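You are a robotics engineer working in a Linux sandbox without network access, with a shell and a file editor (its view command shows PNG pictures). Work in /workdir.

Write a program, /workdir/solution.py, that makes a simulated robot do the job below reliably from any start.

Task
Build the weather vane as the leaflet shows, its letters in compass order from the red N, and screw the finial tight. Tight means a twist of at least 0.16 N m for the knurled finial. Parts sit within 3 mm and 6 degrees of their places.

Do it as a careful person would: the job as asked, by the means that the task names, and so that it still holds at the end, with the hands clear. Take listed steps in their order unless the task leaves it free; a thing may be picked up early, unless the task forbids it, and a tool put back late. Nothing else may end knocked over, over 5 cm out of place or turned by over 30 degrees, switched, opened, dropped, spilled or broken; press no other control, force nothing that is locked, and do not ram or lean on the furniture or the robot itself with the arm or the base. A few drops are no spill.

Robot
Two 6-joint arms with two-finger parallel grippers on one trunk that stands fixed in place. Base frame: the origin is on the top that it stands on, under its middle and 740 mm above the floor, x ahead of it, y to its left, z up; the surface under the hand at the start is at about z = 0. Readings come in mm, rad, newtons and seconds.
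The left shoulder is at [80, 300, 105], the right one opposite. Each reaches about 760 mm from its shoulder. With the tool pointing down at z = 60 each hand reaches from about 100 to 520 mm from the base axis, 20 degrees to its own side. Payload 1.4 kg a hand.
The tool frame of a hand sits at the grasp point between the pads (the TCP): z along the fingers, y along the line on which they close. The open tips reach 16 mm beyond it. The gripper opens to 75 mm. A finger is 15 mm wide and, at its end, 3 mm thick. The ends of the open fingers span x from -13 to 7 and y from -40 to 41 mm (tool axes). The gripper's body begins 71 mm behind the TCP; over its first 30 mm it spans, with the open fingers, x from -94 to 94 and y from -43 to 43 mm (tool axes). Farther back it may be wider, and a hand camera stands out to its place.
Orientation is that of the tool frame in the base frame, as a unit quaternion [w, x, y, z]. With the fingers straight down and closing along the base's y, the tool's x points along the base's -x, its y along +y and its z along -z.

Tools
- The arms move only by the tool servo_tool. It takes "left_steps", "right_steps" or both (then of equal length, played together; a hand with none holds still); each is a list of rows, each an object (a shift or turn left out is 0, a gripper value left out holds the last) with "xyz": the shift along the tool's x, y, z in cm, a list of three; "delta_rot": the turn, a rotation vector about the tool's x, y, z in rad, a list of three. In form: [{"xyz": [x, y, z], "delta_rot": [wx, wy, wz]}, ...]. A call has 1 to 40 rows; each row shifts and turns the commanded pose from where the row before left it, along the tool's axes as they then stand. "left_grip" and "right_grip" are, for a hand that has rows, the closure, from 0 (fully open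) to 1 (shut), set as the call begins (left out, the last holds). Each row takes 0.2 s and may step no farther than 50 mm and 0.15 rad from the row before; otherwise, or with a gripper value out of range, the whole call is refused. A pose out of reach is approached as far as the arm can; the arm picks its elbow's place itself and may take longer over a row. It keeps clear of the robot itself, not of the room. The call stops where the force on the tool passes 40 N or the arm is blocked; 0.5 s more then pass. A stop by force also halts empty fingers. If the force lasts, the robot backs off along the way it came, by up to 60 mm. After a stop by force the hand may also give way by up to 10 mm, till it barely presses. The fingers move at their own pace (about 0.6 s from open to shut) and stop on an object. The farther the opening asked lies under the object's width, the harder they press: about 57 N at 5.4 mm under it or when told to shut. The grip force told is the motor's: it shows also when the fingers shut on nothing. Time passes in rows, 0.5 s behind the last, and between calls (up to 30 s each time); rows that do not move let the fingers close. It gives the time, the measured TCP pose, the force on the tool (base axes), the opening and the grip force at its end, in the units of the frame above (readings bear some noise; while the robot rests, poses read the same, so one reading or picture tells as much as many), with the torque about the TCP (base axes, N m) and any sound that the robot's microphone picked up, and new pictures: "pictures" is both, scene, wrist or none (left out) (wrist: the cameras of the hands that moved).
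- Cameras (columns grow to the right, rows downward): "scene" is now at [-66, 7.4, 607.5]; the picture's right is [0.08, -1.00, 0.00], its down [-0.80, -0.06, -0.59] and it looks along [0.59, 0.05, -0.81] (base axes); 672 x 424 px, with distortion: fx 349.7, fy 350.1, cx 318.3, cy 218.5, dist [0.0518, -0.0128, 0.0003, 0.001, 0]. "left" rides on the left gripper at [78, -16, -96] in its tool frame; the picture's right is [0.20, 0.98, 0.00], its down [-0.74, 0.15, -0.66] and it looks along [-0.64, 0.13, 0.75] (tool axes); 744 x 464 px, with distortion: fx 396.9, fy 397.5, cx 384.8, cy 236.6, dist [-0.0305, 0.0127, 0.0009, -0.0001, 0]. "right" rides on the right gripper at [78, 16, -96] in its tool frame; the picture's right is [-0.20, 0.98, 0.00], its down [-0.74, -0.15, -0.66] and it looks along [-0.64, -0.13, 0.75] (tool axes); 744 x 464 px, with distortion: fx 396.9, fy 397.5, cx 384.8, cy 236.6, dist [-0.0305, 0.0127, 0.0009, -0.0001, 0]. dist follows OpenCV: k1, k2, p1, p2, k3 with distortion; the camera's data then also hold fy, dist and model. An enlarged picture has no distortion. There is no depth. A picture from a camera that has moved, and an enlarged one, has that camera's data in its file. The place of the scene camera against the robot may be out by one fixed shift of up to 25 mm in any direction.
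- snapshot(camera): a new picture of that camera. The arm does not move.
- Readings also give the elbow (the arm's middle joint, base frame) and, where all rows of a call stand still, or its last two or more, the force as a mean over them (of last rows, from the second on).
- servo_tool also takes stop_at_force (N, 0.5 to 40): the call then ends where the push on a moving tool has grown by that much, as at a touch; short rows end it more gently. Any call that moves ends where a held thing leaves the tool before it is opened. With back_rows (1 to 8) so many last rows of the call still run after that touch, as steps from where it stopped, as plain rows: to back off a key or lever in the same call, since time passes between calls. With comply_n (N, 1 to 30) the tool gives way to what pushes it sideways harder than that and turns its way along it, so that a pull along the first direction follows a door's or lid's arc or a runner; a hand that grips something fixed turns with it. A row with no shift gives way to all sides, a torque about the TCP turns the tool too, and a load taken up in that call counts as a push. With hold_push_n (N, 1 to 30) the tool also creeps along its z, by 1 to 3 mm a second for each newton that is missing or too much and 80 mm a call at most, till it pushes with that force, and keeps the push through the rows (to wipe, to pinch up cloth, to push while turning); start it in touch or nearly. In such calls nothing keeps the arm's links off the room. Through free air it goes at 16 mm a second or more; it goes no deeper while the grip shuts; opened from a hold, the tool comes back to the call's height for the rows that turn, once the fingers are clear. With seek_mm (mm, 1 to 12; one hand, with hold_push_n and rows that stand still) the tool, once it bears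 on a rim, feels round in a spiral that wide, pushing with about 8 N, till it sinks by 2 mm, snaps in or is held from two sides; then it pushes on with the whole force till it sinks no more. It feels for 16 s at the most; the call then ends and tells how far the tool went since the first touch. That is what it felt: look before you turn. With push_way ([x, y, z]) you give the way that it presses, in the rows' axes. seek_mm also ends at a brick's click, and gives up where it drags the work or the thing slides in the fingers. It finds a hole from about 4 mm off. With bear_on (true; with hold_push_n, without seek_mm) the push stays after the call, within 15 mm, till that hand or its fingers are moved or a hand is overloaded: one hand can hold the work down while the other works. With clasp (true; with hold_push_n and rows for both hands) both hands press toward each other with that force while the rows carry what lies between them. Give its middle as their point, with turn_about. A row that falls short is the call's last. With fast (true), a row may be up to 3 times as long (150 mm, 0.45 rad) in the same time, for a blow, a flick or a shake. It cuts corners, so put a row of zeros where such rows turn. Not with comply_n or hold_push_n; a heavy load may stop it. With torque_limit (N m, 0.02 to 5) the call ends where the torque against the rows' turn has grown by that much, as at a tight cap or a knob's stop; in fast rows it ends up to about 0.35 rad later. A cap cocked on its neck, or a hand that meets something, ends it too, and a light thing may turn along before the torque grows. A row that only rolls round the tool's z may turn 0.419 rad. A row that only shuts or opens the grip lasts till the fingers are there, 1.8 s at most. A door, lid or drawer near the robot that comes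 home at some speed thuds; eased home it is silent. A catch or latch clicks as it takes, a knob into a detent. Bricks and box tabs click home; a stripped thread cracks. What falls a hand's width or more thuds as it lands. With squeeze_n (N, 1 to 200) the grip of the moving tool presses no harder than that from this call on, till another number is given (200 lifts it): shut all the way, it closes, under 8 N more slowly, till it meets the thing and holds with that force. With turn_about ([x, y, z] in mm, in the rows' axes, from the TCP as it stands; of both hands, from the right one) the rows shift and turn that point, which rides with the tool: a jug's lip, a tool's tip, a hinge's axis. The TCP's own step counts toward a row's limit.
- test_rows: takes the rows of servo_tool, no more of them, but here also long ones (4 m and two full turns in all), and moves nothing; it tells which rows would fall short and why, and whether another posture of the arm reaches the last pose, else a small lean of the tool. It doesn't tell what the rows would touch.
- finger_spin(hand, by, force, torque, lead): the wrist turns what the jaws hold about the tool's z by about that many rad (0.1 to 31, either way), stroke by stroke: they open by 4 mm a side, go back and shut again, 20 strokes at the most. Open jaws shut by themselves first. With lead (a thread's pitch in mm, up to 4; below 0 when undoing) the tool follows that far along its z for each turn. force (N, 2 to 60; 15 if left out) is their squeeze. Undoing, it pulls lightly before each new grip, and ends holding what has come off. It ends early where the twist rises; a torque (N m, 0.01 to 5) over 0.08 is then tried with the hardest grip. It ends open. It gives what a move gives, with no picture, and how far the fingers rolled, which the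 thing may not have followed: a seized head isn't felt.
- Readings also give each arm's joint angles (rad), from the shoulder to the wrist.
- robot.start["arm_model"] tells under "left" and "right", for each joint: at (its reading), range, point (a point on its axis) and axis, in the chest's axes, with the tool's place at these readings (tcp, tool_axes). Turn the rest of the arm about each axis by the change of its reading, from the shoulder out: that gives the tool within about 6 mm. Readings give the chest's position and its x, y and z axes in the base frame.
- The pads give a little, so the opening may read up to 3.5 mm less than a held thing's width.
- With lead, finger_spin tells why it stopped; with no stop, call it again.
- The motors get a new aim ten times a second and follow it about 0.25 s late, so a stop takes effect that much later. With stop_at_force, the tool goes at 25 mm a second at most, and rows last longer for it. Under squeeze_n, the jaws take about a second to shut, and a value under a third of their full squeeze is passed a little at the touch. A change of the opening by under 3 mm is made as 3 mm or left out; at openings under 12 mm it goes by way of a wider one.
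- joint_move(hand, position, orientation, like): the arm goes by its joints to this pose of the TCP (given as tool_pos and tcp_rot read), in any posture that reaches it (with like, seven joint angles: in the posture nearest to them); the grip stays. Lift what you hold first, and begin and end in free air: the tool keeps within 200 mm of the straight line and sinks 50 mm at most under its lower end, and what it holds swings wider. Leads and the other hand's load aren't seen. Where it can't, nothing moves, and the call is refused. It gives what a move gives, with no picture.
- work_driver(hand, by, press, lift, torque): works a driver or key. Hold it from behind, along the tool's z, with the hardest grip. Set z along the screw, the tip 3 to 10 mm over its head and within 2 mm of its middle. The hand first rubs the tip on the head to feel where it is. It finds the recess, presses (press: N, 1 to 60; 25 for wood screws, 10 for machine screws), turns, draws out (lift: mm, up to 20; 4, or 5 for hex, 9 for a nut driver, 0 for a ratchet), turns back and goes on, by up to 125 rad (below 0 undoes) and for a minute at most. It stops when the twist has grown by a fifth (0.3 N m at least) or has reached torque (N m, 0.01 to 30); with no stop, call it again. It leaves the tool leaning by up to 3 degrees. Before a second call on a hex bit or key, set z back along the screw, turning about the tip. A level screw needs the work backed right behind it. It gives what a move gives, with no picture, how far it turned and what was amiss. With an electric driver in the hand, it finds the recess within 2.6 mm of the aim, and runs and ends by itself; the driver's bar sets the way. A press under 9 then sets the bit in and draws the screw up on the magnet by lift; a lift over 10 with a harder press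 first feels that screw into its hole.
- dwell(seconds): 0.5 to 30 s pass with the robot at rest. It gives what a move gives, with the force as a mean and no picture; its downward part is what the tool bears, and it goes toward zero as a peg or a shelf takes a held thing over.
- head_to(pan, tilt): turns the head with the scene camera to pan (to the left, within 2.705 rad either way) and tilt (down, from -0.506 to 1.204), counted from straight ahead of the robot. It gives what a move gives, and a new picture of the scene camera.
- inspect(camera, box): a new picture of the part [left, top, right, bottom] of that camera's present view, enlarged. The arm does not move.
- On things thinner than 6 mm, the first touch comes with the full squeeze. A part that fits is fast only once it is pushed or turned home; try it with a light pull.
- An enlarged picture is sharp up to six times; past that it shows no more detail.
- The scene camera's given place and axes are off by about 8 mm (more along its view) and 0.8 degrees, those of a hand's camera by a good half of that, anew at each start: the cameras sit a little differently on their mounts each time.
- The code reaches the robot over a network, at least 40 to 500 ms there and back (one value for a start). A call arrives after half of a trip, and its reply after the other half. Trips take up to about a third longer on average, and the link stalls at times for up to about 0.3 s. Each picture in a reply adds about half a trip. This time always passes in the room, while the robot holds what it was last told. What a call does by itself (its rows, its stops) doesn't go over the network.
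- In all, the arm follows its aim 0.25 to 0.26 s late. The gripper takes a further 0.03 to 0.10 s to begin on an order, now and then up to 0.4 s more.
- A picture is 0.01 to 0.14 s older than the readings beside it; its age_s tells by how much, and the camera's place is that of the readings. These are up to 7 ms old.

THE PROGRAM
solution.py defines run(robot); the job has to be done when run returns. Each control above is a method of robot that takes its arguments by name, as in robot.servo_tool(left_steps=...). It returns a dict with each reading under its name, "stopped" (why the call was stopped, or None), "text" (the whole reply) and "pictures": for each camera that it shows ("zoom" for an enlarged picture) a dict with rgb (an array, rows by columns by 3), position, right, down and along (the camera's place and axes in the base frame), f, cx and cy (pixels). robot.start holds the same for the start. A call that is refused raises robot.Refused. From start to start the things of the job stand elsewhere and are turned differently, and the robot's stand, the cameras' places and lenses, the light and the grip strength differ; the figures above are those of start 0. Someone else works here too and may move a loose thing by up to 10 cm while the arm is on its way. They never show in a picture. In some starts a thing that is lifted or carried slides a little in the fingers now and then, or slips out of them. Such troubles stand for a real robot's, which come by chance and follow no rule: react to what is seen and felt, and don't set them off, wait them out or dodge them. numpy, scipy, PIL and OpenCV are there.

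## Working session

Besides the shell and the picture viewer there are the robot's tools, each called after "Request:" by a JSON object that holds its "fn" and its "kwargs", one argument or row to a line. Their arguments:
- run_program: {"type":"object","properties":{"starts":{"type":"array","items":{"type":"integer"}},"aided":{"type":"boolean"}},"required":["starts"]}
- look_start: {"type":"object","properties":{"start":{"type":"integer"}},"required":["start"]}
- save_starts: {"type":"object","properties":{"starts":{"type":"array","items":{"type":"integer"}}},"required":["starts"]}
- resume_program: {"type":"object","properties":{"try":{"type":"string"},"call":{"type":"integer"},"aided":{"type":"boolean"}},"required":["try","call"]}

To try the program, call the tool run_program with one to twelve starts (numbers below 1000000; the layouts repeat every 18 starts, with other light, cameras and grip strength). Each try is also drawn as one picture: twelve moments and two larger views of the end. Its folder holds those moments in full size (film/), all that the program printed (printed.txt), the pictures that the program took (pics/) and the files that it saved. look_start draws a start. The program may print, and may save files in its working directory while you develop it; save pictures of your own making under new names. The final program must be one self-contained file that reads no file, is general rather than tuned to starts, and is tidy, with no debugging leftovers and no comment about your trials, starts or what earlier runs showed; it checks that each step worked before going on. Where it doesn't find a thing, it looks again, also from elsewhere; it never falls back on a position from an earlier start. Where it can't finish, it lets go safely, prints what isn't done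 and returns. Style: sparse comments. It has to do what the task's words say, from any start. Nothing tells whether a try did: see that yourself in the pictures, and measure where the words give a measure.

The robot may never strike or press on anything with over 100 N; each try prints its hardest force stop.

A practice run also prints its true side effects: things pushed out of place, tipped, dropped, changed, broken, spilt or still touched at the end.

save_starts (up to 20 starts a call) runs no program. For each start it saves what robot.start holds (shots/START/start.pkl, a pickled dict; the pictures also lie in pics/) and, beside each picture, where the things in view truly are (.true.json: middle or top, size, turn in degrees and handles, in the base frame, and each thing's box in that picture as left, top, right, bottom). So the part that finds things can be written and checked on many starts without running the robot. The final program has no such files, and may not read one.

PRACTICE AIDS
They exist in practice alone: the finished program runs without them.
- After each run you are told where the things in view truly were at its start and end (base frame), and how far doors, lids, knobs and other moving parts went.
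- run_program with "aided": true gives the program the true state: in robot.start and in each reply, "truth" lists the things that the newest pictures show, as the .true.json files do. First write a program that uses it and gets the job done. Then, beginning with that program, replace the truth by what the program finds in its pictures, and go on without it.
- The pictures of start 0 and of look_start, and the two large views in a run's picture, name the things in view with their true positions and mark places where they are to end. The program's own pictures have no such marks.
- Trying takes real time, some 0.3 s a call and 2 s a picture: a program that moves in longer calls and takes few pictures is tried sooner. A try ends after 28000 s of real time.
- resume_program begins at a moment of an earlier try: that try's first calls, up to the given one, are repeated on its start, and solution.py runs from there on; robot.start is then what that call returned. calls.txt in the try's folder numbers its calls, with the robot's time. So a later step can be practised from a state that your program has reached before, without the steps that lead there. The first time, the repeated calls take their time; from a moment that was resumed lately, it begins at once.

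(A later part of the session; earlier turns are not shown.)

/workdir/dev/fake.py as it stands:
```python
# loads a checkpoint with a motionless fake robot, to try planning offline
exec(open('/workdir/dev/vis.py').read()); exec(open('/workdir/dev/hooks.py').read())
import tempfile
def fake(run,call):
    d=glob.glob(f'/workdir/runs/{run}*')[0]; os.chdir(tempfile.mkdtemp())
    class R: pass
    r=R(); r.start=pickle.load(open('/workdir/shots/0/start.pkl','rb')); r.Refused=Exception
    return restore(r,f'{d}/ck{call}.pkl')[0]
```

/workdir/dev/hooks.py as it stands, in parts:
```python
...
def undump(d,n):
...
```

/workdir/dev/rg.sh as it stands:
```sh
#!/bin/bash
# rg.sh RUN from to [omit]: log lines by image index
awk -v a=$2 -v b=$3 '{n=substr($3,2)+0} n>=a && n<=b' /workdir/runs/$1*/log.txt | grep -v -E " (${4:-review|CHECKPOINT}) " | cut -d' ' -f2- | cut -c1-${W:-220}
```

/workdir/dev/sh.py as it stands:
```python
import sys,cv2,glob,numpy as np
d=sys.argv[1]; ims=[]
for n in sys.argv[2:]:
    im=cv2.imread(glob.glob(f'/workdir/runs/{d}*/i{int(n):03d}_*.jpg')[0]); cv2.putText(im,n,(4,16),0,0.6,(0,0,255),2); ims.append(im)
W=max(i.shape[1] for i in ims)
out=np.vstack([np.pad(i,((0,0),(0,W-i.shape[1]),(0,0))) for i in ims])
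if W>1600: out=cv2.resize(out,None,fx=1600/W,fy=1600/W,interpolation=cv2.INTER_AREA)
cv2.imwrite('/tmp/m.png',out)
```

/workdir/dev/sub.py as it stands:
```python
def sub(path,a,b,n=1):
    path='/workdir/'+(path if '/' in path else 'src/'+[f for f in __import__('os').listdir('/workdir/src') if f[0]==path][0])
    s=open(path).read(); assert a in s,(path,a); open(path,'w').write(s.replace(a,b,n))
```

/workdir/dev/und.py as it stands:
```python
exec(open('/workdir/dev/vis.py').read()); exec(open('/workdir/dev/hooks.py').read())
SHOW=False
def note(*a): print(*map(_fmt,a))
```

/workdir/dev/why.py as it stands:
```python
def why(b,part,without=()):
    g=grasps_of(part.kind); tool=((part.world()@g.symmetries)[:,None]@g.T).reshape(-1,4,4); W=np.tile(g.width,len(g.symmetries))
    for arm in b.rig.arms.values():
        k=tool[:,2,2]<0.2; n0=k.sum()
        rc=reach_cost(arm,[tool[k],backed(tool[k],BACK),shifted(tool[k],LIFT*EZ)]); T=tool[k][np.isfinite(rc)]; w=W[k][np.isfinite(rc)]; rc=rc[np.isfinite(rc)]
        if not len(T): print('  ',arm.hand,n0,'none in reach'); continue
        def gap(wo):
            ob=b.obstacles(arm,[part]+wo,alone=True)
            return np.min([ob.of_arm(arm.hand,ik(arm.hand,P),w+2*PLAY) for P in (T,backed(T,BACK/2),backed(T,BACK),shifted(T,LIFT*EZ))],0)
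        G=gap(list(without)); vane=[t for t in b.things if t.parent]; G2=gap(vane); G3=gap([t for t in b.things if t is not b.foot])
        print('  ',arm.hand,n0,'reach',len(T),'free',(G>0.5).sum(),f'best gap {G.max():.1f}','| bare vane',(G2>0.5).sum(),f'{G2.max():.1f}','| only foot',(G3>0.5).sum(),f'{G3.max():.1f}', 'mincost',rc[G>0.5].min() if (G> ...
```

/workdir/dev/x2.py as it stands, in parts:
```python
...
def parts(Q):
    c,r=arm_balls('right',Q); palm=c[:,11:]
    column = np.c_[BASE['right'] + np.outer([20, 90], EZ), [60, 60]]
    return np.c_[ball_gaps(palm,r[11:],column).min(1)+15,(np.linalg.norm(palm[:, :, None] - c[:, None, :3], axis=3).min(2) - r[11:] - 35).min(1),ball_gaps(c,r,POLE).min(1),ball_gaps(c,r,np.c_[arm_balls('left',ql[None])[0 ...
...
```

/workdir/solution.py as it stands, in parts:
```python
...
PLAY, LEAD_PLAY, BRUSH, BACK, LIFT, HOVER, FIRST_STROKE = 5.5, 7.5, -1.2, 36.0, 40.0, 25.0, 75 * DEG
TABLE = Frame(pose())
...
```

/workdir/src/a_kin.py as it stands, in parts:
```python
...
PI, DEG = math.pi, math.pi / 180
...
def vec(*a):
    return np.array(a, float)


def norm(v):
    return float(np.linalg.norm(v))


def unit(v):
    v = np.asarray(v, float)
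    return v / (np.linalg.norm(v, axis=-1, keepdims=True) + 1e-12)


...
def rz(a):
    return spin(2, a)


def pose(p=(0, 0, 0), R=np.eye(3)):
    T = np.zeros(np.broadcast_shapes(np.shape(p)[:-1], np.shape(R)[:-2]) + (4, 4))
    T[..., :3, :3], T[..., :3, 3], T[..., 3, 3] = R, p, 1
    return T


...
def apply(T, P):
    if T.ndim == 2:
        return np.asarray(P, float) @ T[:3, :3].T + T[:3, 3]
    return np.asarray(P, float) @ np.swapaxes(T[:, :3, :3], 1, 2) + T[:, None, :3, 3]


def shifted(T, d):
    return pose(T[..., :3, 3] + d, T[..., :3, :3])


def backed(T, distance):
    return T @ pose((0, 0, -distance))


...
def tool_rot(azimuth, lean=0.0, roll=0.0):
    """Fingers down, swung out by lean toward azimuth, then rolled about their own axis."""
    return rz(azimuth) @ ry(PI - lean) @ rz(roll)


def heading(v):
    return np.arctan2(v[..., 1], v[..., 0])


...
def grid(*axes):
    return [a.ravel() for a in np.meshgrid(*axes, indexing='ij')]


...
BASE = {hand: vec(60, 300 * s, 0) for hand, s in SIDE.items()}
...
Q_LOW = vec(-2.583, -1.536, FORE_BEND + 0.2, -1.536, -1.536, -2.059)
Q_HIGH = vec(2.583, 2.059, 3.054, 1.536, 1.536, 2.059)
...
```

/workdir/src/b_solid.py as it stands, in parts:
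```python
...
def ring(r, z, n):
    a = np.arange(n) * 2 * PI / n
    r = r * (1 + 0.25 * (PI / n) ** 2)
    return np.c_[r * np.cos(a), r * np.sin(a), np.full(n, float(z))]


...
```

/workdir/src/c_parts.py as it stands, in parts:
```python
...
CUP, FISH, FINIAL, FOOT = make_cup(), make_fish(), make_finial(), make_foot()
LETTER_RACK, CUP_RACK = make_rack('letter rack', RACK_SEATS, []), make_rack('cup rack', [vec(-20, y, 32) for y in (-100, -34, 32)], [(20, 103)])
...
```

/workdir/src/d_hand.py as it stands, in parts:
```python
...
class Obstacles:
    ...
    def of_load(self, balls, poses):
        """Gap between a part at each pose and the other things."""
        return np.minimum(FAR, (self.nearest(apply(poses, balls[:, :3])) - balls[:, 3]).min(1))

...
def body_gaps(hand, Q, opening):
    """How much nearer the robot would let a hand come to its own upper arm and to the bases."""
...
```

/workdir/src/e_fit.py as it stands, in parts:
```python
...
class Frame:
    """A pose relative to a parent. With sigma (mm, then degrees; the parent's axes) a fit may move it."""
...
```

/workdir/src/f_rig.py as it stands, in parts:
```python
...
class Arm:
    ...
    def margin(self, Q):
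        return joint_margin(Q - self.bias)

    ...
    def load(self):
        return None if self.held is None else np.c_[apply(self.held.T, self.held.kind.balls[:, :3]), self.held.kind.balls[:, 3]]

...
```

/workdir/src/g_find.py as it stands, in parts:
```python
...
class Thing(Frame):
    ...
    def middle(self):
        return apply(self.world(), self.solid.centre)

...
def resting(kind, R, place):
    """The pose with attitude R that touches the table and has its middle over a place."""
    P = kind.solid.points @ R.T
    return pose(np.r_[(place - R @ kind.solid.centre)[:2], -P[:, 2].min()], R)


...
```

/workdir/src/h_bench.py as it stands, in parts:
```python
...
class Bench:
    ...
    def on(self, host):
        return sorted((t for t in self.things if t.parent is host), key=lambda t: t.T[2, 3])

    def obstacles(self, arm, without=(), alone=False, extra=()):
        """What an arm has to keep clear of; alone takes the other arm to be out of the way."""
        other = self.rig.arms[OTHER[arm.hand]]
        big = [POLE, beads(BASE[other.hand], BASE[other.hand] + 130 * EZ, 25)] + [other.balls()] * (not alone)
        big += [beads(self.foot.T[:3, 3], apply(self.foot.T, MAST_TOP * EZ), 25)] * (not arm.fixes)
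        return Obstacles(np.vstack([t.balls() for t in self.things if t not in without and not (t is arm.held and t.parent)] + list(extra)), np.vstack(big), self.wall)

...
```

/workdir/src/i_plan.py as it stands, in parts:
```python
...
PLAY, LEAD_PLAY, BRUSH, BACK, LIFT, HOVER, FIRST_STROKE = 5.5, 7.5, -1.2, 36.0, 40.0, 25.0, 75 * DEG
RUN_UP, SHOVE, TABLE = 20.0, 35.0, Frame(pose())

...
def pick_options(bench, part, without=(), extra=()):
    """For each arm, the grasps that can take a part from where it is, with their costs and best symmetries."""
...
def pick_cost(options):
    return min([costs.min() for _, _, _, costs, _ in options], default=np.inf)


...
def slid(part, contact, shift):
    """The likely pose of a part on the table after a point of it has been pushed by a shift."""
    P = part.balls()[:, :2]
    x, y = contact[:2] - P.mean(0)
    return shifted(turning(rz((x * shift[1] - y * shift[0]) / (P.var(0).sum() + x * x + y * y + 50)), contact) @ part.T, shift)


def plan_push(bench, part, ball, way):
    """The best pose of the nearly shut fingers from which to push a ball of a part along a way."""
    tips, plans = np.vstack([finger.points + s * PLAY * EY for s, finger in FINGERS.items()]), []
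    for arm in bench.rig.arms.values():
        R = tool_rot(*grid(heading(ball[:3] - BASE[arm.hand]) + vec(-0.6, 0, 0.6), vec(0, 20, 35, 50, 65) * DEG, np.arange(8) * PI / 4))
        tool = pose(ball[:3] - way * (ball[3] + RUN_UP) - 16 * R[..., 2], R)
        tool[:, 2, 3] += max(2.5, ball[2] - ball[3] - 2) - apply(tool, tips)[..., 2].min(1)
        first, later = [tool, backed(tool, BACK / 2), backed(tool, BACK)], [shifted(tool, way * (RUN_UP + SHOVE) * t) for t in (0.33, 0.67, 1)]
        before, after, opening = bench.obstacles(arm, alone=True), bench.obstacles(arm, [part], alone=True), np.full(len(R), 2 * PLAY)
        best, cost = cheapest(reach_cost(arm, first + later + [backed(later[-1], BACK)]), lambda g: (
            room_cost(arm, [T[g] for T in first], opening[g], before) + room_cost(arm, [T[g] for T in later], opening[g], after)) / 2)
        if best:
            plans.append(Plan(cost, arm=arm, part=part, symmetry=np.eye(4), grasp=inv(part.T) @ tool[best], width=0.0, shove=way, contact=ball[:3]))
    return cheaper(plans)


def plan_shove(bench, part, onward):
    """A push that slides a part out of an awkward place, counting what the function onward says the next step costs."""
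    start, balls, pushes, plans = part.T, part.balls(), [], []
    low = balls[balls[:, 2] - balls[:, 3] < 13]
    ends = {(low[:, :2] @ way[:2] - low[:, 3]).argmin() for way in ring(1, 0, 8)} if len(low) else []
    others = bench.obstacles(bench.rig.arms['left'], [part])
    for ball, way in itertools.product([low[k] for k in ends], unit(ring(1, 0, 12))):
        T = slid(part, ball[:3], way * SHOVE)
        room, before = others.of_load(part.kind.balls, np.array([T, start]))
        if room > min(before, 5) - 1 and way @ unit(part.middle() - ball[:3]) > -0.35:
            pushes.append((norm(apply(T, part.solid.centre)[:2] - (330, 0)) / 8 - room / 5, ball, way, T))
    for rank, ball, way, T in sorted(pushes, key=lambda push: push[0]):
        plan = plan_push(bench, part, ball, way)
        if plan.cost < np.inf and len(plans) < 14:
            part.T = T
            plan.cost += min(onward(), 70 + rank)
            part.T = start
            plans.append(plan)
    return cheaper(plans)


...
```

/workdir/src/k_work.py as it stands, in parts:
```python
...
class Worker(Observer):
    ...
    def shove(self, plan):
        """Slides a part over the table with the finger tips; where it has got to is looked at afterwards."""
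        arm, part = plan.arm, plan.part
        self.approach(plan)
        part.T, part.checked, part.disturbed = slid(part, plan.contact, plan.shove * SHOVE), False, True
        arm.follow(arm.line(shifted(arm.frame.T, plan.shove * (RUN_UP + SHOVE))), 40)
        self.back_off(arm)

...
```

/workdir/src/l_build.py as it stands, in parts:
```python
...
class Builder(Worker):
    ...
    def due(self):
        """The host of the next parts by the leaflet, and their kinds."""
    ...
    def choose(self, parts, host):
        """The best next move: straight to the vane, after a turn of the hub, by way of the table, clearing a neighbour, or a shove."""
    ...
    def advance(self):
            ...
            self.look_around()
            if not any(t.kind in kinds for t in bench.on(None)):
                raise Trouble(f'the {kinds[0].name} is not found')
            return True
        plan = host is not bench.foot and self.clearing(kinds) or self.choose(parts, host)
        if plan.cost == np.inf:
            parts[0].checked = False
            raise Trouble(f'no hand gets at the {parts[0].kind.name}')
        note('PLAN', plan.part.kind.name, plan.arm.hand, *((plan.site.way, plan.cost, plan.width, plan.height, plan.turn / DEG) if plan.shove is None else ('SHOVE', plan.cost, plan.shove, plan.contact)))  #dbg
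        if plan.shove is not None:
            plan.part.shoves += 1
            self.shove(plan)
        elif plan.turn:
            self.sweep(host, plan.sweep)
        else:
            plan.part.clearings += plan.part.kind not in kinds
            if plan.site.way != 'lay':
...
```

```bash
cd /workdir; cat > /tmp/t.py <<'EOF'
exec(open('/workdir/dev/fake.py').read()); exec(open('/workdir/dev/why.py').read())
w=fake('033_start52',821); b=w.bench
cup=[t for t in b.on(None) if t.kind is CUP][0]; print(b.wall,[ (t.kind.name,t.T[:3,3],heading(t.T[:3,0])) for t in b.things if t.kind is CUP_RACK]); why(b,cup)
b.things=[b.foot,cup]; b.wall=760
for r,rest in enumerate(CUP.rests):
  print('rest',r,rest[2])
  for d in (250,400,500,540,570,600,630,660):
    row=[]
    for a in np.arange(12)*PI/6:
        R=rz(a)@rest; R=rz(a-heading(R[:,0]))@R
        cup.T=resting(CUP,R,vec(60+d,-300,0)); o=pick_options(b,cup); c=pick_cost(o)
        wd=[x[2][x[3].argmin()] for x in o if x[3].min()==c]
        row.append(f'{c:4.0f}/{wd[0]:<2.0f}' if wd else '   -   ')
    print(d,*row)
EOF
python /tmp/t.py
```

```text
780.0 [('cup rack', array([ 476.24, -119.29,   -0.81]), np.float64(-1.2663375324282027))]
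   left 651 reach 103 free 0 best gap -18.6 | bare vane 0 -18.6 | only foot 0 -6.7 mincost 
   right 651 reach 94 free 0 best gap -4.6 | bare vane 0 -4.6 | only foot 0 -2.6 mincost 
rest 0 [0.2  0.98 0.  ]
250    4/6     4/6     3/6     3/6     3/6     3/6     3/6     3/6     3/6     3/6     3/6     4/6 
400    4/6     4/6     4/6     3/6     3/6     4/6     4/6     4/6     3/6     3/6     4/6     4/6 
500    4/6     4/6     5/6     5/6     6/6     5/6     5/6     5/6     6/6     4/6     4/6     4/6 
540    4/6     4/6     5/6     6/6     7/6     7/6     7/6     7/6     6/6     6/6     5/6     4/6 
570    5/6     5/6     7/6     6/6     7/6     8/42    7/6     8/42    7/6     6/6     7/6     5/6 
600    5/6     5/6     8/6     7/6     9/6     8/42    8/42    8/42    9/6     7/6     8/6     5/6 
630    5/6     7/6    10/6     9/6     9/42    8/42    8/42    8/42    9/42    9/6    10/42    7/6 
660    -      10/6    13/6     9/6    10/42    9/42    8/42    9/42   11/42    9/6    13/6    10/6 
rest 1 [-0.04 -1.    0.  ]
250    8/6     8/6     8/6     8/6     8/6     8/6     8/6     8/6     8/6     8/6     8/6     8/6 
400    9/6     9/6     8/6     8/6     8/6     9/6     9/6     9/6     8/6     8/6     8/6     9/6 
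500   11/6    12/6    13/6    12/6    14/6    13/6    13/6    13/6    15/6    12/6    14/6    12/6 
540   27/6    27/6    28/6    26/6    30/6    28/6    28/6    14/8    31/8    27/6    27/6    16/8 
570   27/6    28/6    33/6    27/6    33/42   31/6    28/6    32/6    34/42   27/6    31/8    16/8 
600    -       -      33/6     -       -       -       -       -       -      33/8    34/8    17/8 
630    -       -       -       -       -       -       -       -       -       -       -       -   
660    -       -       -       -       -       -       -       -       -       -       -       -   
```

```bash
cd /workdir; cat > /tmp/e.py <<'EOF'
exec(open('/workdir/dev/sub.py').read())
sub('i', '''        R = tool_rot(*grid(heading(ball[:3] - BASE[arm.hand]) + vec(-0.6, 0, 0.6), vec(0, 20, 35, 50, 65) * DEG, np.arange(8) * PI / 4))
        tool = pose(ball[:3] - way * (ball[3] + RUN_UP) - 16 * R[..., 2], R)
        tool[:, 2, 3] += max(2.5, ball[2] - ball[3] - 2) - apply(tool, tips)[..., 2].min(1)
        first, later = [tool, backed(tool, BACK / 2), backed(tool, BACK)], [shifted(tool, way * (RUN_UP + SHOVE) * t) for t in (0.33, 0.67, 1)]
''', '''        *angles, run_up = grid(heading(ball[:3] - BASE[arm.hand]) + vec(-0.5, 0, 0.5), vec(0, 20, 35, 45, 55) * DEG, np.arange(8) * PI / 4, (12, 20))
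        R = tool_rot(*angles)
        tool = pose(ball[:3] - way * (ball[3] + run_up[:, None]) - 16 * R[..., 2], R)
        tool[:, 2, 3] += max(2.5, ball[2] - 2) - apply(tool, tips)[..., 2].min(1)
        first = [tool, backed(tool, BACK / 2), backed(tool, BACK)]
        later = [shifted(tool, way * (run_up[:, None] + SHOVE - 8) * t) for t in (0.33, 0.67, 1)]
''')
sub('i', "width=0.0, shove=way, contact=ball[:3]))", "width=0.0,\n                              shove=way * (run_up[best] + SHOVE - 8), rest=slid(part, ball[:3], way * SHOVE)))")
sub('i', "RUN_UP, SHOVE, TABLE = 20.0, 35.0, Frame(pose())", "SHOVE, TABLE = 35.0, Frame(pose())")
sub('k', "slid(part, plan.contact, plan.shove * SHOVE), False, True", "plan.rest, False, True")
sub('k', "plan.shove * (RUN_UP + SHOVE))), 40)", "plan.shove)), 40)")
sub('l', "plan.shove, plan.contact)", "plan.shove, plan.rest[:3, 3])")
EOF
python /tmp/e.py; cat > /tmp/t.py <<'EOF'
exec(open('/workdir/dev/fake.py').read())
def note(*a): print(*map(_fmt,a))
w=fake('033_start52',821); b=w.bench
part=[t for t in b.on(None) if t.kind is CUP][0]
start, balls = part.T, part.balls()
low = balls[balls[:, 2] - balls[:, 3] < 13]
ends = {(low[:, :2] @ way[:2] - low[:, 3]).argmin() for way in ring(1, 0, 8)}
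others = b.obstacles(b.rig.arms['left'], [part])
for k in ends:
    ball=low[k]; row=[]
    for way in unit(ring(1,0,12)):
        T = slid(part, ball[:3], way * SHOVE); room, before = others.of_load(part.kind.balls, np.array([T, start]))
        row.append(f"{room:3.0f}/{way @ unit(part.middle() - ball[:3]):4.1f}/{plan_push(b,part,ball,way).cost:3.0f}")
    print(ball,before.round(),*row)
EOF
python /tmp/t.py
```

```text
[ 646.38 -109.15    5.39    7.5 ] 13.0   9/-0.4/  5   8/-0.8/  5   8/-1.0/  8   8/-0.9/  8   4/-0.6/  5  -8/-0.1/  5 -10/ 0.4/  5 -10/ 0.8/  5  -3/ 1.0/  5  15/ 0.9/  5  24/ 0.6/  5  13/ 0.1/  6
[ 626.44 -101.12    5.52    4.6 ] 13.0   6/ 0.1/inf  -4/-0.4/inf  -8/-0.8/  9  -8/-1.0/  5  -8/-0.9/  8  -6/-0.6/inf -12/-0.1/inf -11/ 0.4/inf  -4/ 0.8/inf  14/ 1.0/  5  29/ 0.9/  5  23/ 0.6/ 14
[ 625.81 -178.3     3.36    5.  ] 13.0   3/ 0.1/  6  13/ 0.6/  6   7/ 0.9/  6  -5/ 1.0/  6  -9/ 0.8/  6  -9/ 0.4/  6   7/-0.1/  6  19/-0.6/inf  15/-0.9/inf   9/-1.0/inf   5/-0.8/inf   0/-0.4/  7
[ 638.43 -171.17    3.78    5.  ] 13.0   9/-0.3/inf   8/ 0.3/  6   9/ 0.7/  6  -7/ 0.9/  6 -12/ 0.9/  6 -10/ 0.7/  6  -2/ 0.3/  6  16/-0.3/  6  29/-0.7/ 17  28/-0.9/inf  22/-0.9/inf  15/-0.7/inf
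[ 608.21 -159.01    3.97    5.  ] 13.0  32/ 0.8/  6  26/ 1.0/  6  11/ 0.9/  6  -7/ 0.6/  9 -10/ 0.1/ 25  -7/-0.4/inf  -0/-0.8/inf  -9/-1.0/inf -10/-0.9/ 17  -5/-0.6/  7  -5/-0.1/  6   9/ 0.4/  6
[ 612.36 -172.89    3.45    5.  ] 13.0  13/ 0.5/  6  21/ 0.9/  6  11/ 1.0/  6  -3/ 0.8/  6 -10/ 0.5/  6  -3/-0.0/ 15  10/-0.5/inf   2/-0.9/inf  -5/-1.0/inf  -2/-0.8/ 17  -3/-0.5/  6  -4/ 0.0/  6
```

```bash
cd /workdir; cat > /tmp/e.py <<'EOF'
exec(open('/workdir/dev/sub.py').read())
sub('i', '''            pushes.append((norm(apply(T, part.solid.centre)[:2] - (330, 0)) / 8 - room / 5, ball, way, T))
''', '''            remote = min(abs(norm(apply(T, part.solid.centre) - base) - 350) for base in BASE.values())
            pushes.append((remote / 4 - room / 5, ball, way, T))
''')
EOF
python /tmp/e.py; cat > /tmp/t.py <<'EOF'
exec(open('/workdir/dev/fake.py').read())
def note(*a): print(*map(_fmt,a))
w=fake('033_start52',821); b=w.bench
for k in range(6):
    host,kinds=w.due(); parts=[t for t in b.on(None) if t.kind in kinds]
    t0=time.time(); p=w.choose(parts,host); print(parts[0].middle(),parts[0].T[:3,0],'pick',pick_cost(pick_options(b,parts[0])),'cost',p.cost,time.time()-t0)
    if p.shove is None: print(p.site.way,p.width,p.turn); break
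    T=p.part.T@p.grasp; print('  shove',p.arm.hand,p.shove,T[:3,3],T[:3,2],T[:3,1]); p.part.T=p.rest
EOF
python /tmp/t.py
```

```text
[ 630.64 -141.69    9.81] [-0.37 -0.93 -0.04] pick inf cost 128.84957627901554 1.4604783058166504
  shove right [ -0. -47.   0.] [638.62 -89.88  22.25] [ 0.49  0.51 -0.71] [-0.17  0.85  0.5 ]
[ 622.97 -171.69    9.81] [-0.59 -0.8  -0.04] pick inf cost 65.04587407499929 1.8483550548553467
  shove right [-23.5 -40.7   0. ] [ 651.93 -128.13   22.25] [ 0.51  0.49 -0.71] [-0.85  0.17 -0.5 ]
[ 602.83 -199.52    9.81] [-0.67 -0.74 -0.04] pick 49.73550301561913 cost 51.754679774180964 3.0503480434417725
  shove right [-40.7 -23.5   0. ] [ 641.65 -163.15   19.44] [ 0.69  0.15 -0.71] [-0.22  0.98  0.  ]
[ 576.58 -220.65    9.81] [-0.55 -0.83 -0.04] pick 36.44430871480074 cost 43.87068919494218 2.9562954902648926
  shove right [-40.7 -23.5   0. ] [ 613.63 -175.48   20.34] [ 0.55 -0.17 -0.82] [0.3  0.95 0.  ]
[ 553.6  -242.5     9.81] [-0.34 -0.94 -0.04] pick 25.060817349082747 cost 31.68949175658298 2.9052534103393555
  shove right [-23.5 -40.7   0. ] [ 573.19 -192.73   22.25] [ 0.55  0.44 -0.71] [-0.83  0.24 -0.5 ]
[ 538.47 -273.77    9.81] [-0.28 -0.96 -0.04] pick 12.87961991072358 cost 34.130863742163655 0.769059419631958
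lay 6.0 0.0
```

```bash
cd /workdir; W=190 bash dev/rg.sh 033_start49 461 536 'review|CHECKPOINT|turn' | awk '{ if ($3=="measure") {m=$0; n++} else { if (n) print m" x"n; n=0; print} }' | head -70
```

```text
c1073 i461 seated brass sleeve 0.95 [-0.14 -0.07 0.14] [-0.08 -2.34 -2.26]
c1073 i461 PLAN fish pointer left slide 9.67 6 0 0
c1073 i461 post right 1 7.01
c1075 i461 locate right 0.66 9 8 [1.63 0.51]
c1077 i462 measure ((foot (0.76/87 0.81/100)) (long s (0.93/40 0.25/6)) (brass  (0.92/117 0.89/112))) ([0.19 0.4 0.02 0.29] [-0.49 0.07 -0 0]) x1
c1080 i463 locate left 0.77 3 3 [3.38 1.03]
c1082 i464 locate left 0.77 3 3 [0.4 0.35]
c1096 i475 measure ((fish p (0.88/92 0.37/250))) ([-1.35 -8.02 -2.9 1.96] [0.74 1.99 0.2 3.81]) x11
c1097 i476 pick miss [-5.79 0.92 7.62]
c1099 i476 width 5.2 [-2.19 0.73 -0.7]
c1102 i488 measure ((fish p (0.90/74 0.63/66))) ([-3.05 -0.49 -2.24 1.05] [-0.69 -0.62 0.33 1.59]) x13
c1102 i489 DELIVER slide 30.8 0
c1102 i489 post right 2 7.35
c1104 i489 locate left 0.6 13 10 [5.49 0.77]
c1106 i490 plant (0.88) 412.5 [-0.87 -0.18]
c1109 i491 measure ((fish p (0.89/382 0.64/52 0.74/519)) (foot (0.81/79 0.66/5 0.78/100)) (long s (0.00/0 0.00/0 0.00/0)) (brass  (0.92/116 0.82/57 0.76/54))) ([1.88 -3.13 1.79 1.84] [6.22 - x2
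c1109 i492 off [-4.03 3.23 7.2] [5 -0.98 -0.58]
c1113 i492 measure ((fish p (0.89/248 0.87/40 0.87/503)) (foot (0.85/67 0.82/35 0.80/100)) (long s (0.00/0 0.00/0 0.00/0)) (brass  (0.89/99 0.89/73 0.80/50))) ([0.33 1.78 -0.33 0.7] [-2.68 0 x1
c1113 i493 off [0.14 -3.27 3.29] [0 -0.27 0.19]
c1117 i493 measure ((fish p (0.91/241 0.96/40 0.88/482)) (foot (0.80/79 0.74/43 0.86/100)) (long s (0.00/0 0.00/0 0.00/0)) (brass  (0.90/92 0.90/72 0.83/32))) ([-0.3 0.96 0.48 0.22] [-1.53 0 x1
c1117 i494 off [1.97 -2.64 8.54] [-0.61 -1.39 0.7]
c1121 i494 measure ((fish p (0.94/241 0.96/40 0.88/483)) (foot (0.81/79 0.81/42 0.86/100)) (long s (0.00/0 0.00/0 0.00/0)) (brass  (0.90/93 0.90/72 0.85/31))) ([0.06 0 -0.01 0.27] [-0.67 1.0 x1
c1121 i495 off [1.93 -2.48 8.65] [-0.58 -1.32 0.64]
c1125 i495 measure ((fish p (0.93/237 0.88/40 0.87/479)) (foot (0.84/76 0.74/40 0.86/100)) (long s (0.00/0 0.00/0 0.00/0)) (brass  (0.90/92 0.90/72 0.85/23))) ([-0.43 0.08 -0.29 0.29] [-1.08 x1
c1125 i496 off [1.8 -2.2 8.4] [-0.65 -1.2 0.66]
c1129 i496 measure ((fish p (0.93/247 0.81/44 0.84/483)) (foot (0.83/76 0.82/40 0.84/100)) (long s (0.00/0 0.00/0 0.00/0)) (brass  (0.90/92 0.91/72 0.90/29))) ([-0.42 0.39 -0.42 0.45] [-1.17 x1
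c1129 i497 off [1.86 -2.04 8.52] [-0.6 -0.98 0.54]
c1133 i497 measure ((fish p (0.94/241 0.84/44 0.87/484)) (foot (0.78/79 0.86/48 0.85/100)) (long s (0.00/0 0.00/0 0.00/0)) (brass  (0.90/92 0.91/72 0.91/21))) ([0.2 0.24 -0.29 0.2] [-0.47 0. x1
c1133 i498 off [1 -3.18 7.86] [-0.78 -0.98 0.91]
c1137 i498 measure ((fish p (0.92/233 0.84/44 0.88/476)) (foot (0.85/76 0.83/45 0.82/100)) (long s (0.00/0 0.00/0 0.00/0)) (brass  (0.89/92 0.91/74 0.91/36))) ([-0.07 -0.11 -0.11 0.21] [-0.1 x1
c1137 i499 off [0.27 -2.95 6.35] [-0.69 -1.26 1.31]
c1141 i499 measure ((fish p (0.92/225 0.81/47 0.88/531)) (foot (0.89/60 0.82/34 0.83/94)) (long s (0.00/0 0.00/0 0.00/0)) (brass  (0.89/108 0.87/80 0.92/60))) ([0.2 -0.04 0.04 0.23] [-0.56 0 x1
c1141 i500 off [-0.87 -3.45 1.07] [-0.03 0.81 1.42]
c1141 i500 TROUBLE the fish pointer sits badly in the fingers
c1143 i500 STOP None [1.78 0.08 1.16 1.17 0.09 0.1] [1.93 -0.02 1.33 1.13 0.1 0.15] (-0.16 -0.04 0.07) time_s: 1732.4
c1144 i500 TROUBLE the left arm did not get where it was sent: it was held back
c1159 i501 DELIVER lay 17.1 0
c1162 i501 locate left 0.64 11 4 [3.27 1]
c1169 i503 measure ((fish p (0.69/37 0.79/353))) ([-1.86 3.7 2.2 1.31] [-1.06 -1.75 -1.86 6.42]) x2
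c1169 i504 PLAN fish pointer left slide 7.25 20 0 0
c1169 i504 post right 0 
c1171 i504 locate left 0.51 17 5 [3.45 1.14]
c1185 i510 measure ((fish p (0.88/61 0.86/309))) ([0.14 -0.57 0.37 0.33] [1.54 0.88 0.21 0.53]) x6
c1186 i511 pick miss [5.98 -6.27 -0.18]
c1188 i511 width 19.6 [1.35 -6.4 -0.84]
c1191 i511 measure ((fish p (0.00/0 0.90/208))) ([0 0 0 0] [-1.75 0.38 3.88 0.99]) x1
c1191 i512 DELIVER slide 3.8 0
c1191 i512 post right 2 5.98
c1193 i512 locate right 0.67 10 8 [5.15 0.71]
c1195 i514 measure ((foot (0.59/86 0.91/97)) (long s (1.00/3 0.00/0)) (brass  (0.89/117 0.86/123))) ([1.01 6.8 0.51 0.53] [0.54 0.12 0 0]) x2
c1197 i515 locate left 0.67 3 3 [3.49 0.86]
c1199 i516 plant (0.87) 402.6 [-0.56 -0.16]
c1202 i517 measure ((fish p (0.88/443 0.80/214 0.83/403)) (foot (0.69/86 0.76/98 0.83/54)) (long s (0.00/0 0.00/0 0.00/0)) (brass  (0.87/83 0.83/12 0.00/0))) ([-1.39 0.48 1.53 1.06] [2.46 -9 x2
c1202 i518 off [15.4 4.43 38.7] [-2.32 4.27 1.02]
c1206 i518 measure ((fish p (0.87/394 0.89/200 0.82/349)) (foot (0.72/86 0.74/99 0.77/70)) (long s (0.00/0 0.00/0 0.00/0)) (brass  (0.88/89 0.88/34 0.00/0))) ([-0.13 -0.11 0.58 0.2] [0.09 -0 x1
c1206 i519 off [10.1 4.93 23.2] [-1.34 3.4 0.01]
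c1210 i519 measure ((fish p (0.89/390 0.87/199 0.85/348)) (foot (0.75/86 0.75/99 0.76/74)) (long s (0.00/0 0.00/0 0.00/0)) (brass  (0.90/86 0.87/43 0.00/0))) ([0.27 -0.07 -0.37 0.28] [0.1 -0 x1
c1210 i520 off [6.76 2.26 19.7] [-1.06 2.69 -0.01]
c1214 i520 measure ((fish p (0.86/387 0.84/201 0.79/366)) (foot (0.76/86 0.78/98 0.82/87)) (long s (0.00/0 0.00/0 0.00/0)) (brass  (0.90/91 0.90/64 0.00/0))) ([0.03 0.11 0.34 0.16] [-0.16 -0 x1
c1214 i521 off [4.93 0.7 13.9] [-0.77 1.73 0.43]
c1218 i523 measure ((fish p (0.87/378 0.85/201 0.82/376)) (foot (0.85/70 0.67/97 0.79/95)) (long s (0.00/0 0.00/0 0.00/0)) (brass  (0.90/96 0.91/70 0.00/0))) ([0.09 -0.27 0.24 0.09] [0.65 0. x3
c1218 i524 off [2.69 0.95 9.98] [-0.73 0.84 -0.22]
c1222 i524 measure ((fish p (0.87/380 0.83/202 0.78/398)) (foot (0.89/58 0.69/97 0.84/97)) (long s (0.00/0 0.00/0 0.00/0)) (brass  (0.88/99 0.91/75 0.86/19))) ([-0.16 0.04 -0.14 0.15] [0.74  x1
c1222 i525 off [0.27 1.08 5.83] [0.12 0.18 -0.24]
c1226 i527 measure ((fish p (0.90/414 0.85/201 0.83/409)) (foot (0.94/25 0.77/51 0.98/65)) (long s (0.00/0 0.00/0 0.00/0)) (brass  (0.89/117 0.95/104 0.66/65))) ([-0.04 -0.24 -0.17 0.22] [2. x3
c1226 i528 off [0.01 0.67 -8.13] [0.26 0.11 -0.32]
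c1230 i528 measure ((fish p (0.89/392 0.86/198 0.80/430)) (foot (0.83/15 0.75/34 0.99/41)) (long s (0.00/0 0.00/0 0.00/0)) (brass  (0.91/117 0.93/113 0.79/79))) ([0.31 -0.23 -0.58 0.44] [0.7 x1
c1230 i529 off [0.06 -0.74 -16.4] [0.08 0.24 0.04]
c1234 i531 measure ((fish p (0.89/386 0.83/175 0.80/426)) (foot (0.00/0 0.62/33 0.36/18)) (long s (0.99/5 0.00/0 0.00/0)) (brass  (0.96/66 0.92/99 0.89/123))) ([1.02 0.9 -0.66 0.29] [0.73 0. x3
c1234 i532 off [-0.55 -0.87 -35.7] [0.11 0.31 -0.1]
```

```bash
cd /workdir; grep -A12 "c1143 i500 STOP" runs/033_start49/log.txt | cut -c1-200; ls runs/033_start49 | grep -v jpg | grep -v "^ck"; sed -n '1110,1145p' runs/033_start49/calls.txt | cut -c1-200; cat > /tmp/t.py <<'EOF'
import pickle,glob,numpy as np
np.set_printoptions(precision=0,suppress=True,linewidth=200)
L={1:[],-1:[]}
for f in glob.glob('/workdir/runs/03[23]*/ck*.pkl')+glob.glob('/workdir/runs/02[89]*/ck*.pkl'):
    s=pickle.load(open(f,'rb'))
    for h,a in s['arms'].items():
        for w in (1,-1): L[w].append(a['lag'][w]*1000)
for w in L: print(w,'\n',np.percentile(L[w],(0,1,5,25,50,75,95,99,100),axis=0))
EOF
python /tmp/t.py
```

```text
1561s c1143 i500 STOP None [1.78 0.08 1.16 1.17 0.09 0.1] [1.93 -0.02 1.33 1.13 0.1 0.15] (-0.16 -0.04 0.07) time_s: 1732.4
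left_tool_pos: [-55.7, 639.1, 279.1]
left_tcp_rot: [-0.216, 0.717, -0.604, -0.274]
left_ft_force: [2.1, -3.2, -4.8]
left_wrist_torque: [-0.16, -0.04, 0.07]
left_gripper_width: 5.2
left_grip_force: 28.9
left_joint angles: [-1.927, -0.023, 0.0, 1.335, 1.124, 1.471, -0.15]
left_elbow: [5
1562s c1144 i500 TROUBLE the left arm did not get where it was sent: it was held back
1573s c1159 i500 turn four-way hub -1.24 469.5 -154.6
1574s c1159 i500 turn three-way hub -120.4 384.8 -48.6
1575s c1159 i500 review finial 0.77 True 1
calls.txt
film
film.png
log.txt
m
pics
printed.txt
solution.py
survey.pkl
1110 1705.3 s servo_tool
1111 1705.5 s inspect
1112 1705.8 s inspect
1113 1706.2 s inspect
1114 1708.5 s servo_tool
1115 1708.7 s inspect
1116 1709.0 s inspect
1117 1709.3 s inspect
1118 1710.8 s servo_tool
1119 1711.1 s inspect
1120 1711.4 s inspect
1121 1711.7 s inspect
1122 1713.2 s servo_tool
1123 1713.4 s inspect
1124 1713.8 s inspect
1125 1714.1 s inspect
1126 1715.5 s servo_tool
1127 1715.8 s inspect
1128 1716.1 s inspect
1129 1716.4 s inspect
1130 1717.9 s servo_tool
1131 1718.1 s inspect
1132 1718.4 s inspect
1133 1718.8 s inspect
1134 1720.2 s servo_tool
1135 1720.4 s inspect
1136 1720.8 s inspect
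1137 1721.1 s inspect
1138 1722.9 s servo_tool
1139 1723.1 s inspect
1140 1723.5 s inspect
1141 1723.8 s inspect
1142 1725.5 s servo_tool
1143 1732.4 s servo_tool
1144 1733.3 s joint_move
1145 1734.9 s servo_tool
1 
 [[-33. -15. -12. -23. -30. -12.]
 [ -8.  -5.  -5.  -8.  -5.  -6.]
 [ -2.   4.   2.   1.   3.  -0.]
 [  3.  11.   9.   8.   9.   8.]
 [  6.  14.  13.  11.  12.  11.]
 [  8.  18.  18.  16.  16.  14.]
 [ 14.  25.  28.  21.  23.  21.]
 [ 28.  35.  37.  27.  45.  25.]
 [ 39.  50. 104.  34.  97.  91.]]
-1 
 [[ -43. -121.  -48. -131.  -46.  -61.]
 [ -43.  -42.  -36.  -63.  -46.  -61.]
 [ -17.  -30.  -30.  -38.  -21.  -21.]
 [  -8.  -21.  -21.  -25.  -15.  -14.]
 [  -6.  -17.  -17.  -18.  -12.  -11.]
 [  -3.  -12.  -12.  -12.   -9.   -8.]
 [   3.   -5.    3.   -3.   -3.   -2.]
 [   6.    8.   10.    1.    1.    1.]
 [  20.    8.   33.    9.    9.    6.]]
```

```bash
cd /workdir; cat > /tmp/t.py <<'EOF'
exec(open('/workdir/dev/und.py').read())
np.set_printoptions(precision=3)
for n in (490,492,493,494,495,496,497,498,499):
    try: w,arms,views,bodies,loose,search,context=undump('033_start49',n)
    except Exception as e: print(n,e); continue
    a=arms[0]; print(n,a.read,a.order-a.read,a.margin(a.q).round(3),body_gaps(a.hand,a.q[None],np.array([[a.opening]])).round(1), a.frame.T[:3,3].round())
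print(Q_LOW,Q_HIGH)
EOF
python /tmp/t.py; W=250 bash dev/rg.sh 033_start49 464 476 'review|CHECKPOINT|turn'; python dev/sh.py 033_start49 465 475 494
```

```text
490 [-0.751 -0.221  1.366  1.456 -0.03  -0.331] [ 0.008 -0.026  0.008 -0.039  0.001  0.019] 0.083 [[96.2]] [240. 136. 285.]
492 [-0.827 -0.222  1.38   1.477 -0.146 -0.372] [-0.002 -0.031  0.014 -0.041 -0.009  0.016] 0.032 [[92.4]] [237. 136. 282.]
493 [-0.841 -0.179  1.306  1.537 -0.158 -0.395] [ 0.008 -0.072  0.083 -0.101  0.005  0.029] -0.016 [[89.7]] [236. 136. 288.]
494 [-0.841 -0.177  1.304  1.539 -0.158 -0.397] [-0.004 -0.084  0.098 -0.118  0.009  0.041] -0.017 [[89.6]] [236. 137. 289.]
495 [-0.841 -0.175  1.302  1.54  -0.158 -0.399] [-0.006 -0.099  0.111 -0.13   0.012  0.052] -0.013 [[90.2]] [236. 136. 288.]
496 [-0.841 -0.174  1.302  1.54  -0.158 -0.399] [ 0.009 -0.11   0.121 -0.141  0.018  0.063] -0.007 [[91.]] [235. 136. 288.]
497 [-0.841 -0.174  1.304  1.537 -0.162 -0.403] [ 0.01  -0.12   0.128 -0.147  0.029  0.076] 0.006 [[93.]] [236. 137. 287.]
498 [-0.84  -0.166  1.3    1.541 -0.162 -0.411] [ 0.01  -0.145  0.148 -0.168  0.04   0.098] 0.0 [[93.3]] [237. 136. 286.]
499 [-0.841 -0.205  1.378  1.484 -0.167 -0.412] [ 0.011 -0.139  0.163 -0.17   0.046  0.099] 0.062 [[98.8]] [237. 136. 278.]
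[-2.583 -1.536  0.44  -1.536 -1.536 -2.059] [2.583 2.059 3.054 1.536 1.536 2.059]
c1082 i464 locate left 0.77 3 3 [0.4 0.35]
c1084 i465 measure ((fish p (0.81/151 0.81/245))) ([-0.41 0.23 0.04 0.28] [-0.48 1.13 0.32 0.72])
c1087 i466 measure ((fish p (0.78/113 0.83/226))) ([0.71 -0.25 0.54 0.73] [0.22 0.06 0.09 1.21])
c1090 i467 measure ((fish p (0.89/124 0.43/217))) ([0.28 -0.47 -0.43 0.46] [1.41 -0.29 0.85 1.89])
c1090 i468 measure ((fish p (0.82/107 0.42/214))) ([-0.61 -0.46 0.65 1.59] [1.67 -0.24 0.39 1.47])
c1090 i469 measure ((fish p (0.90/152 0.60/172))) ([3.93 0.74 -0.77 1.52] [1.34 -0.2 0.54 1.72])
c1093 i470 measure ((fish p (0.80/138 0.35/250))) ([-1.76 -0.53 -0.85 0.54] [0.72 0.2 -0.03 1.7])
c1093 i471 measure ((fish p (0.86/100 0.40/236))) ([-0.72 -4.54 -0.84 1.17] [0.49 0.73 0.14 2.01])
c1093 i472 measure ((fish p (0.79/138 0.54/179))) ([1.87 0.34 -0.04 1.99] [0.28 0.24 0.1 2.04])
c1096 i473 measure ((fish p (0.75/135 0.30/245))) ([-1.65 0.27 0.47 0.5] [1.07 -0.01 -0.73 2.8])
c1096 i474 measure ((fish p (0.64/84 0.38/241))) ([-1.64 -9.13 -3.54 3.05] [-0.9 3.22 -0.33 3.66])
c1096 i475 measure ((fish p (0.88/92 0.37/250))) ([-1.35 -8.02 -2.9 1.96] [0.74 1.99 0.2 3.81])
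c1097 i476 pick miss [-5.79 0.92 7.62]
c1099 i476 width 5.2 [-2.19 0.73 -0.7]
c1102 i476 measure ((fish p (0.45/85 0.30/68))) ([-1.33 0.1 -1.03 0.45] [-1.34 -0.67 -0.98 4.33])
```

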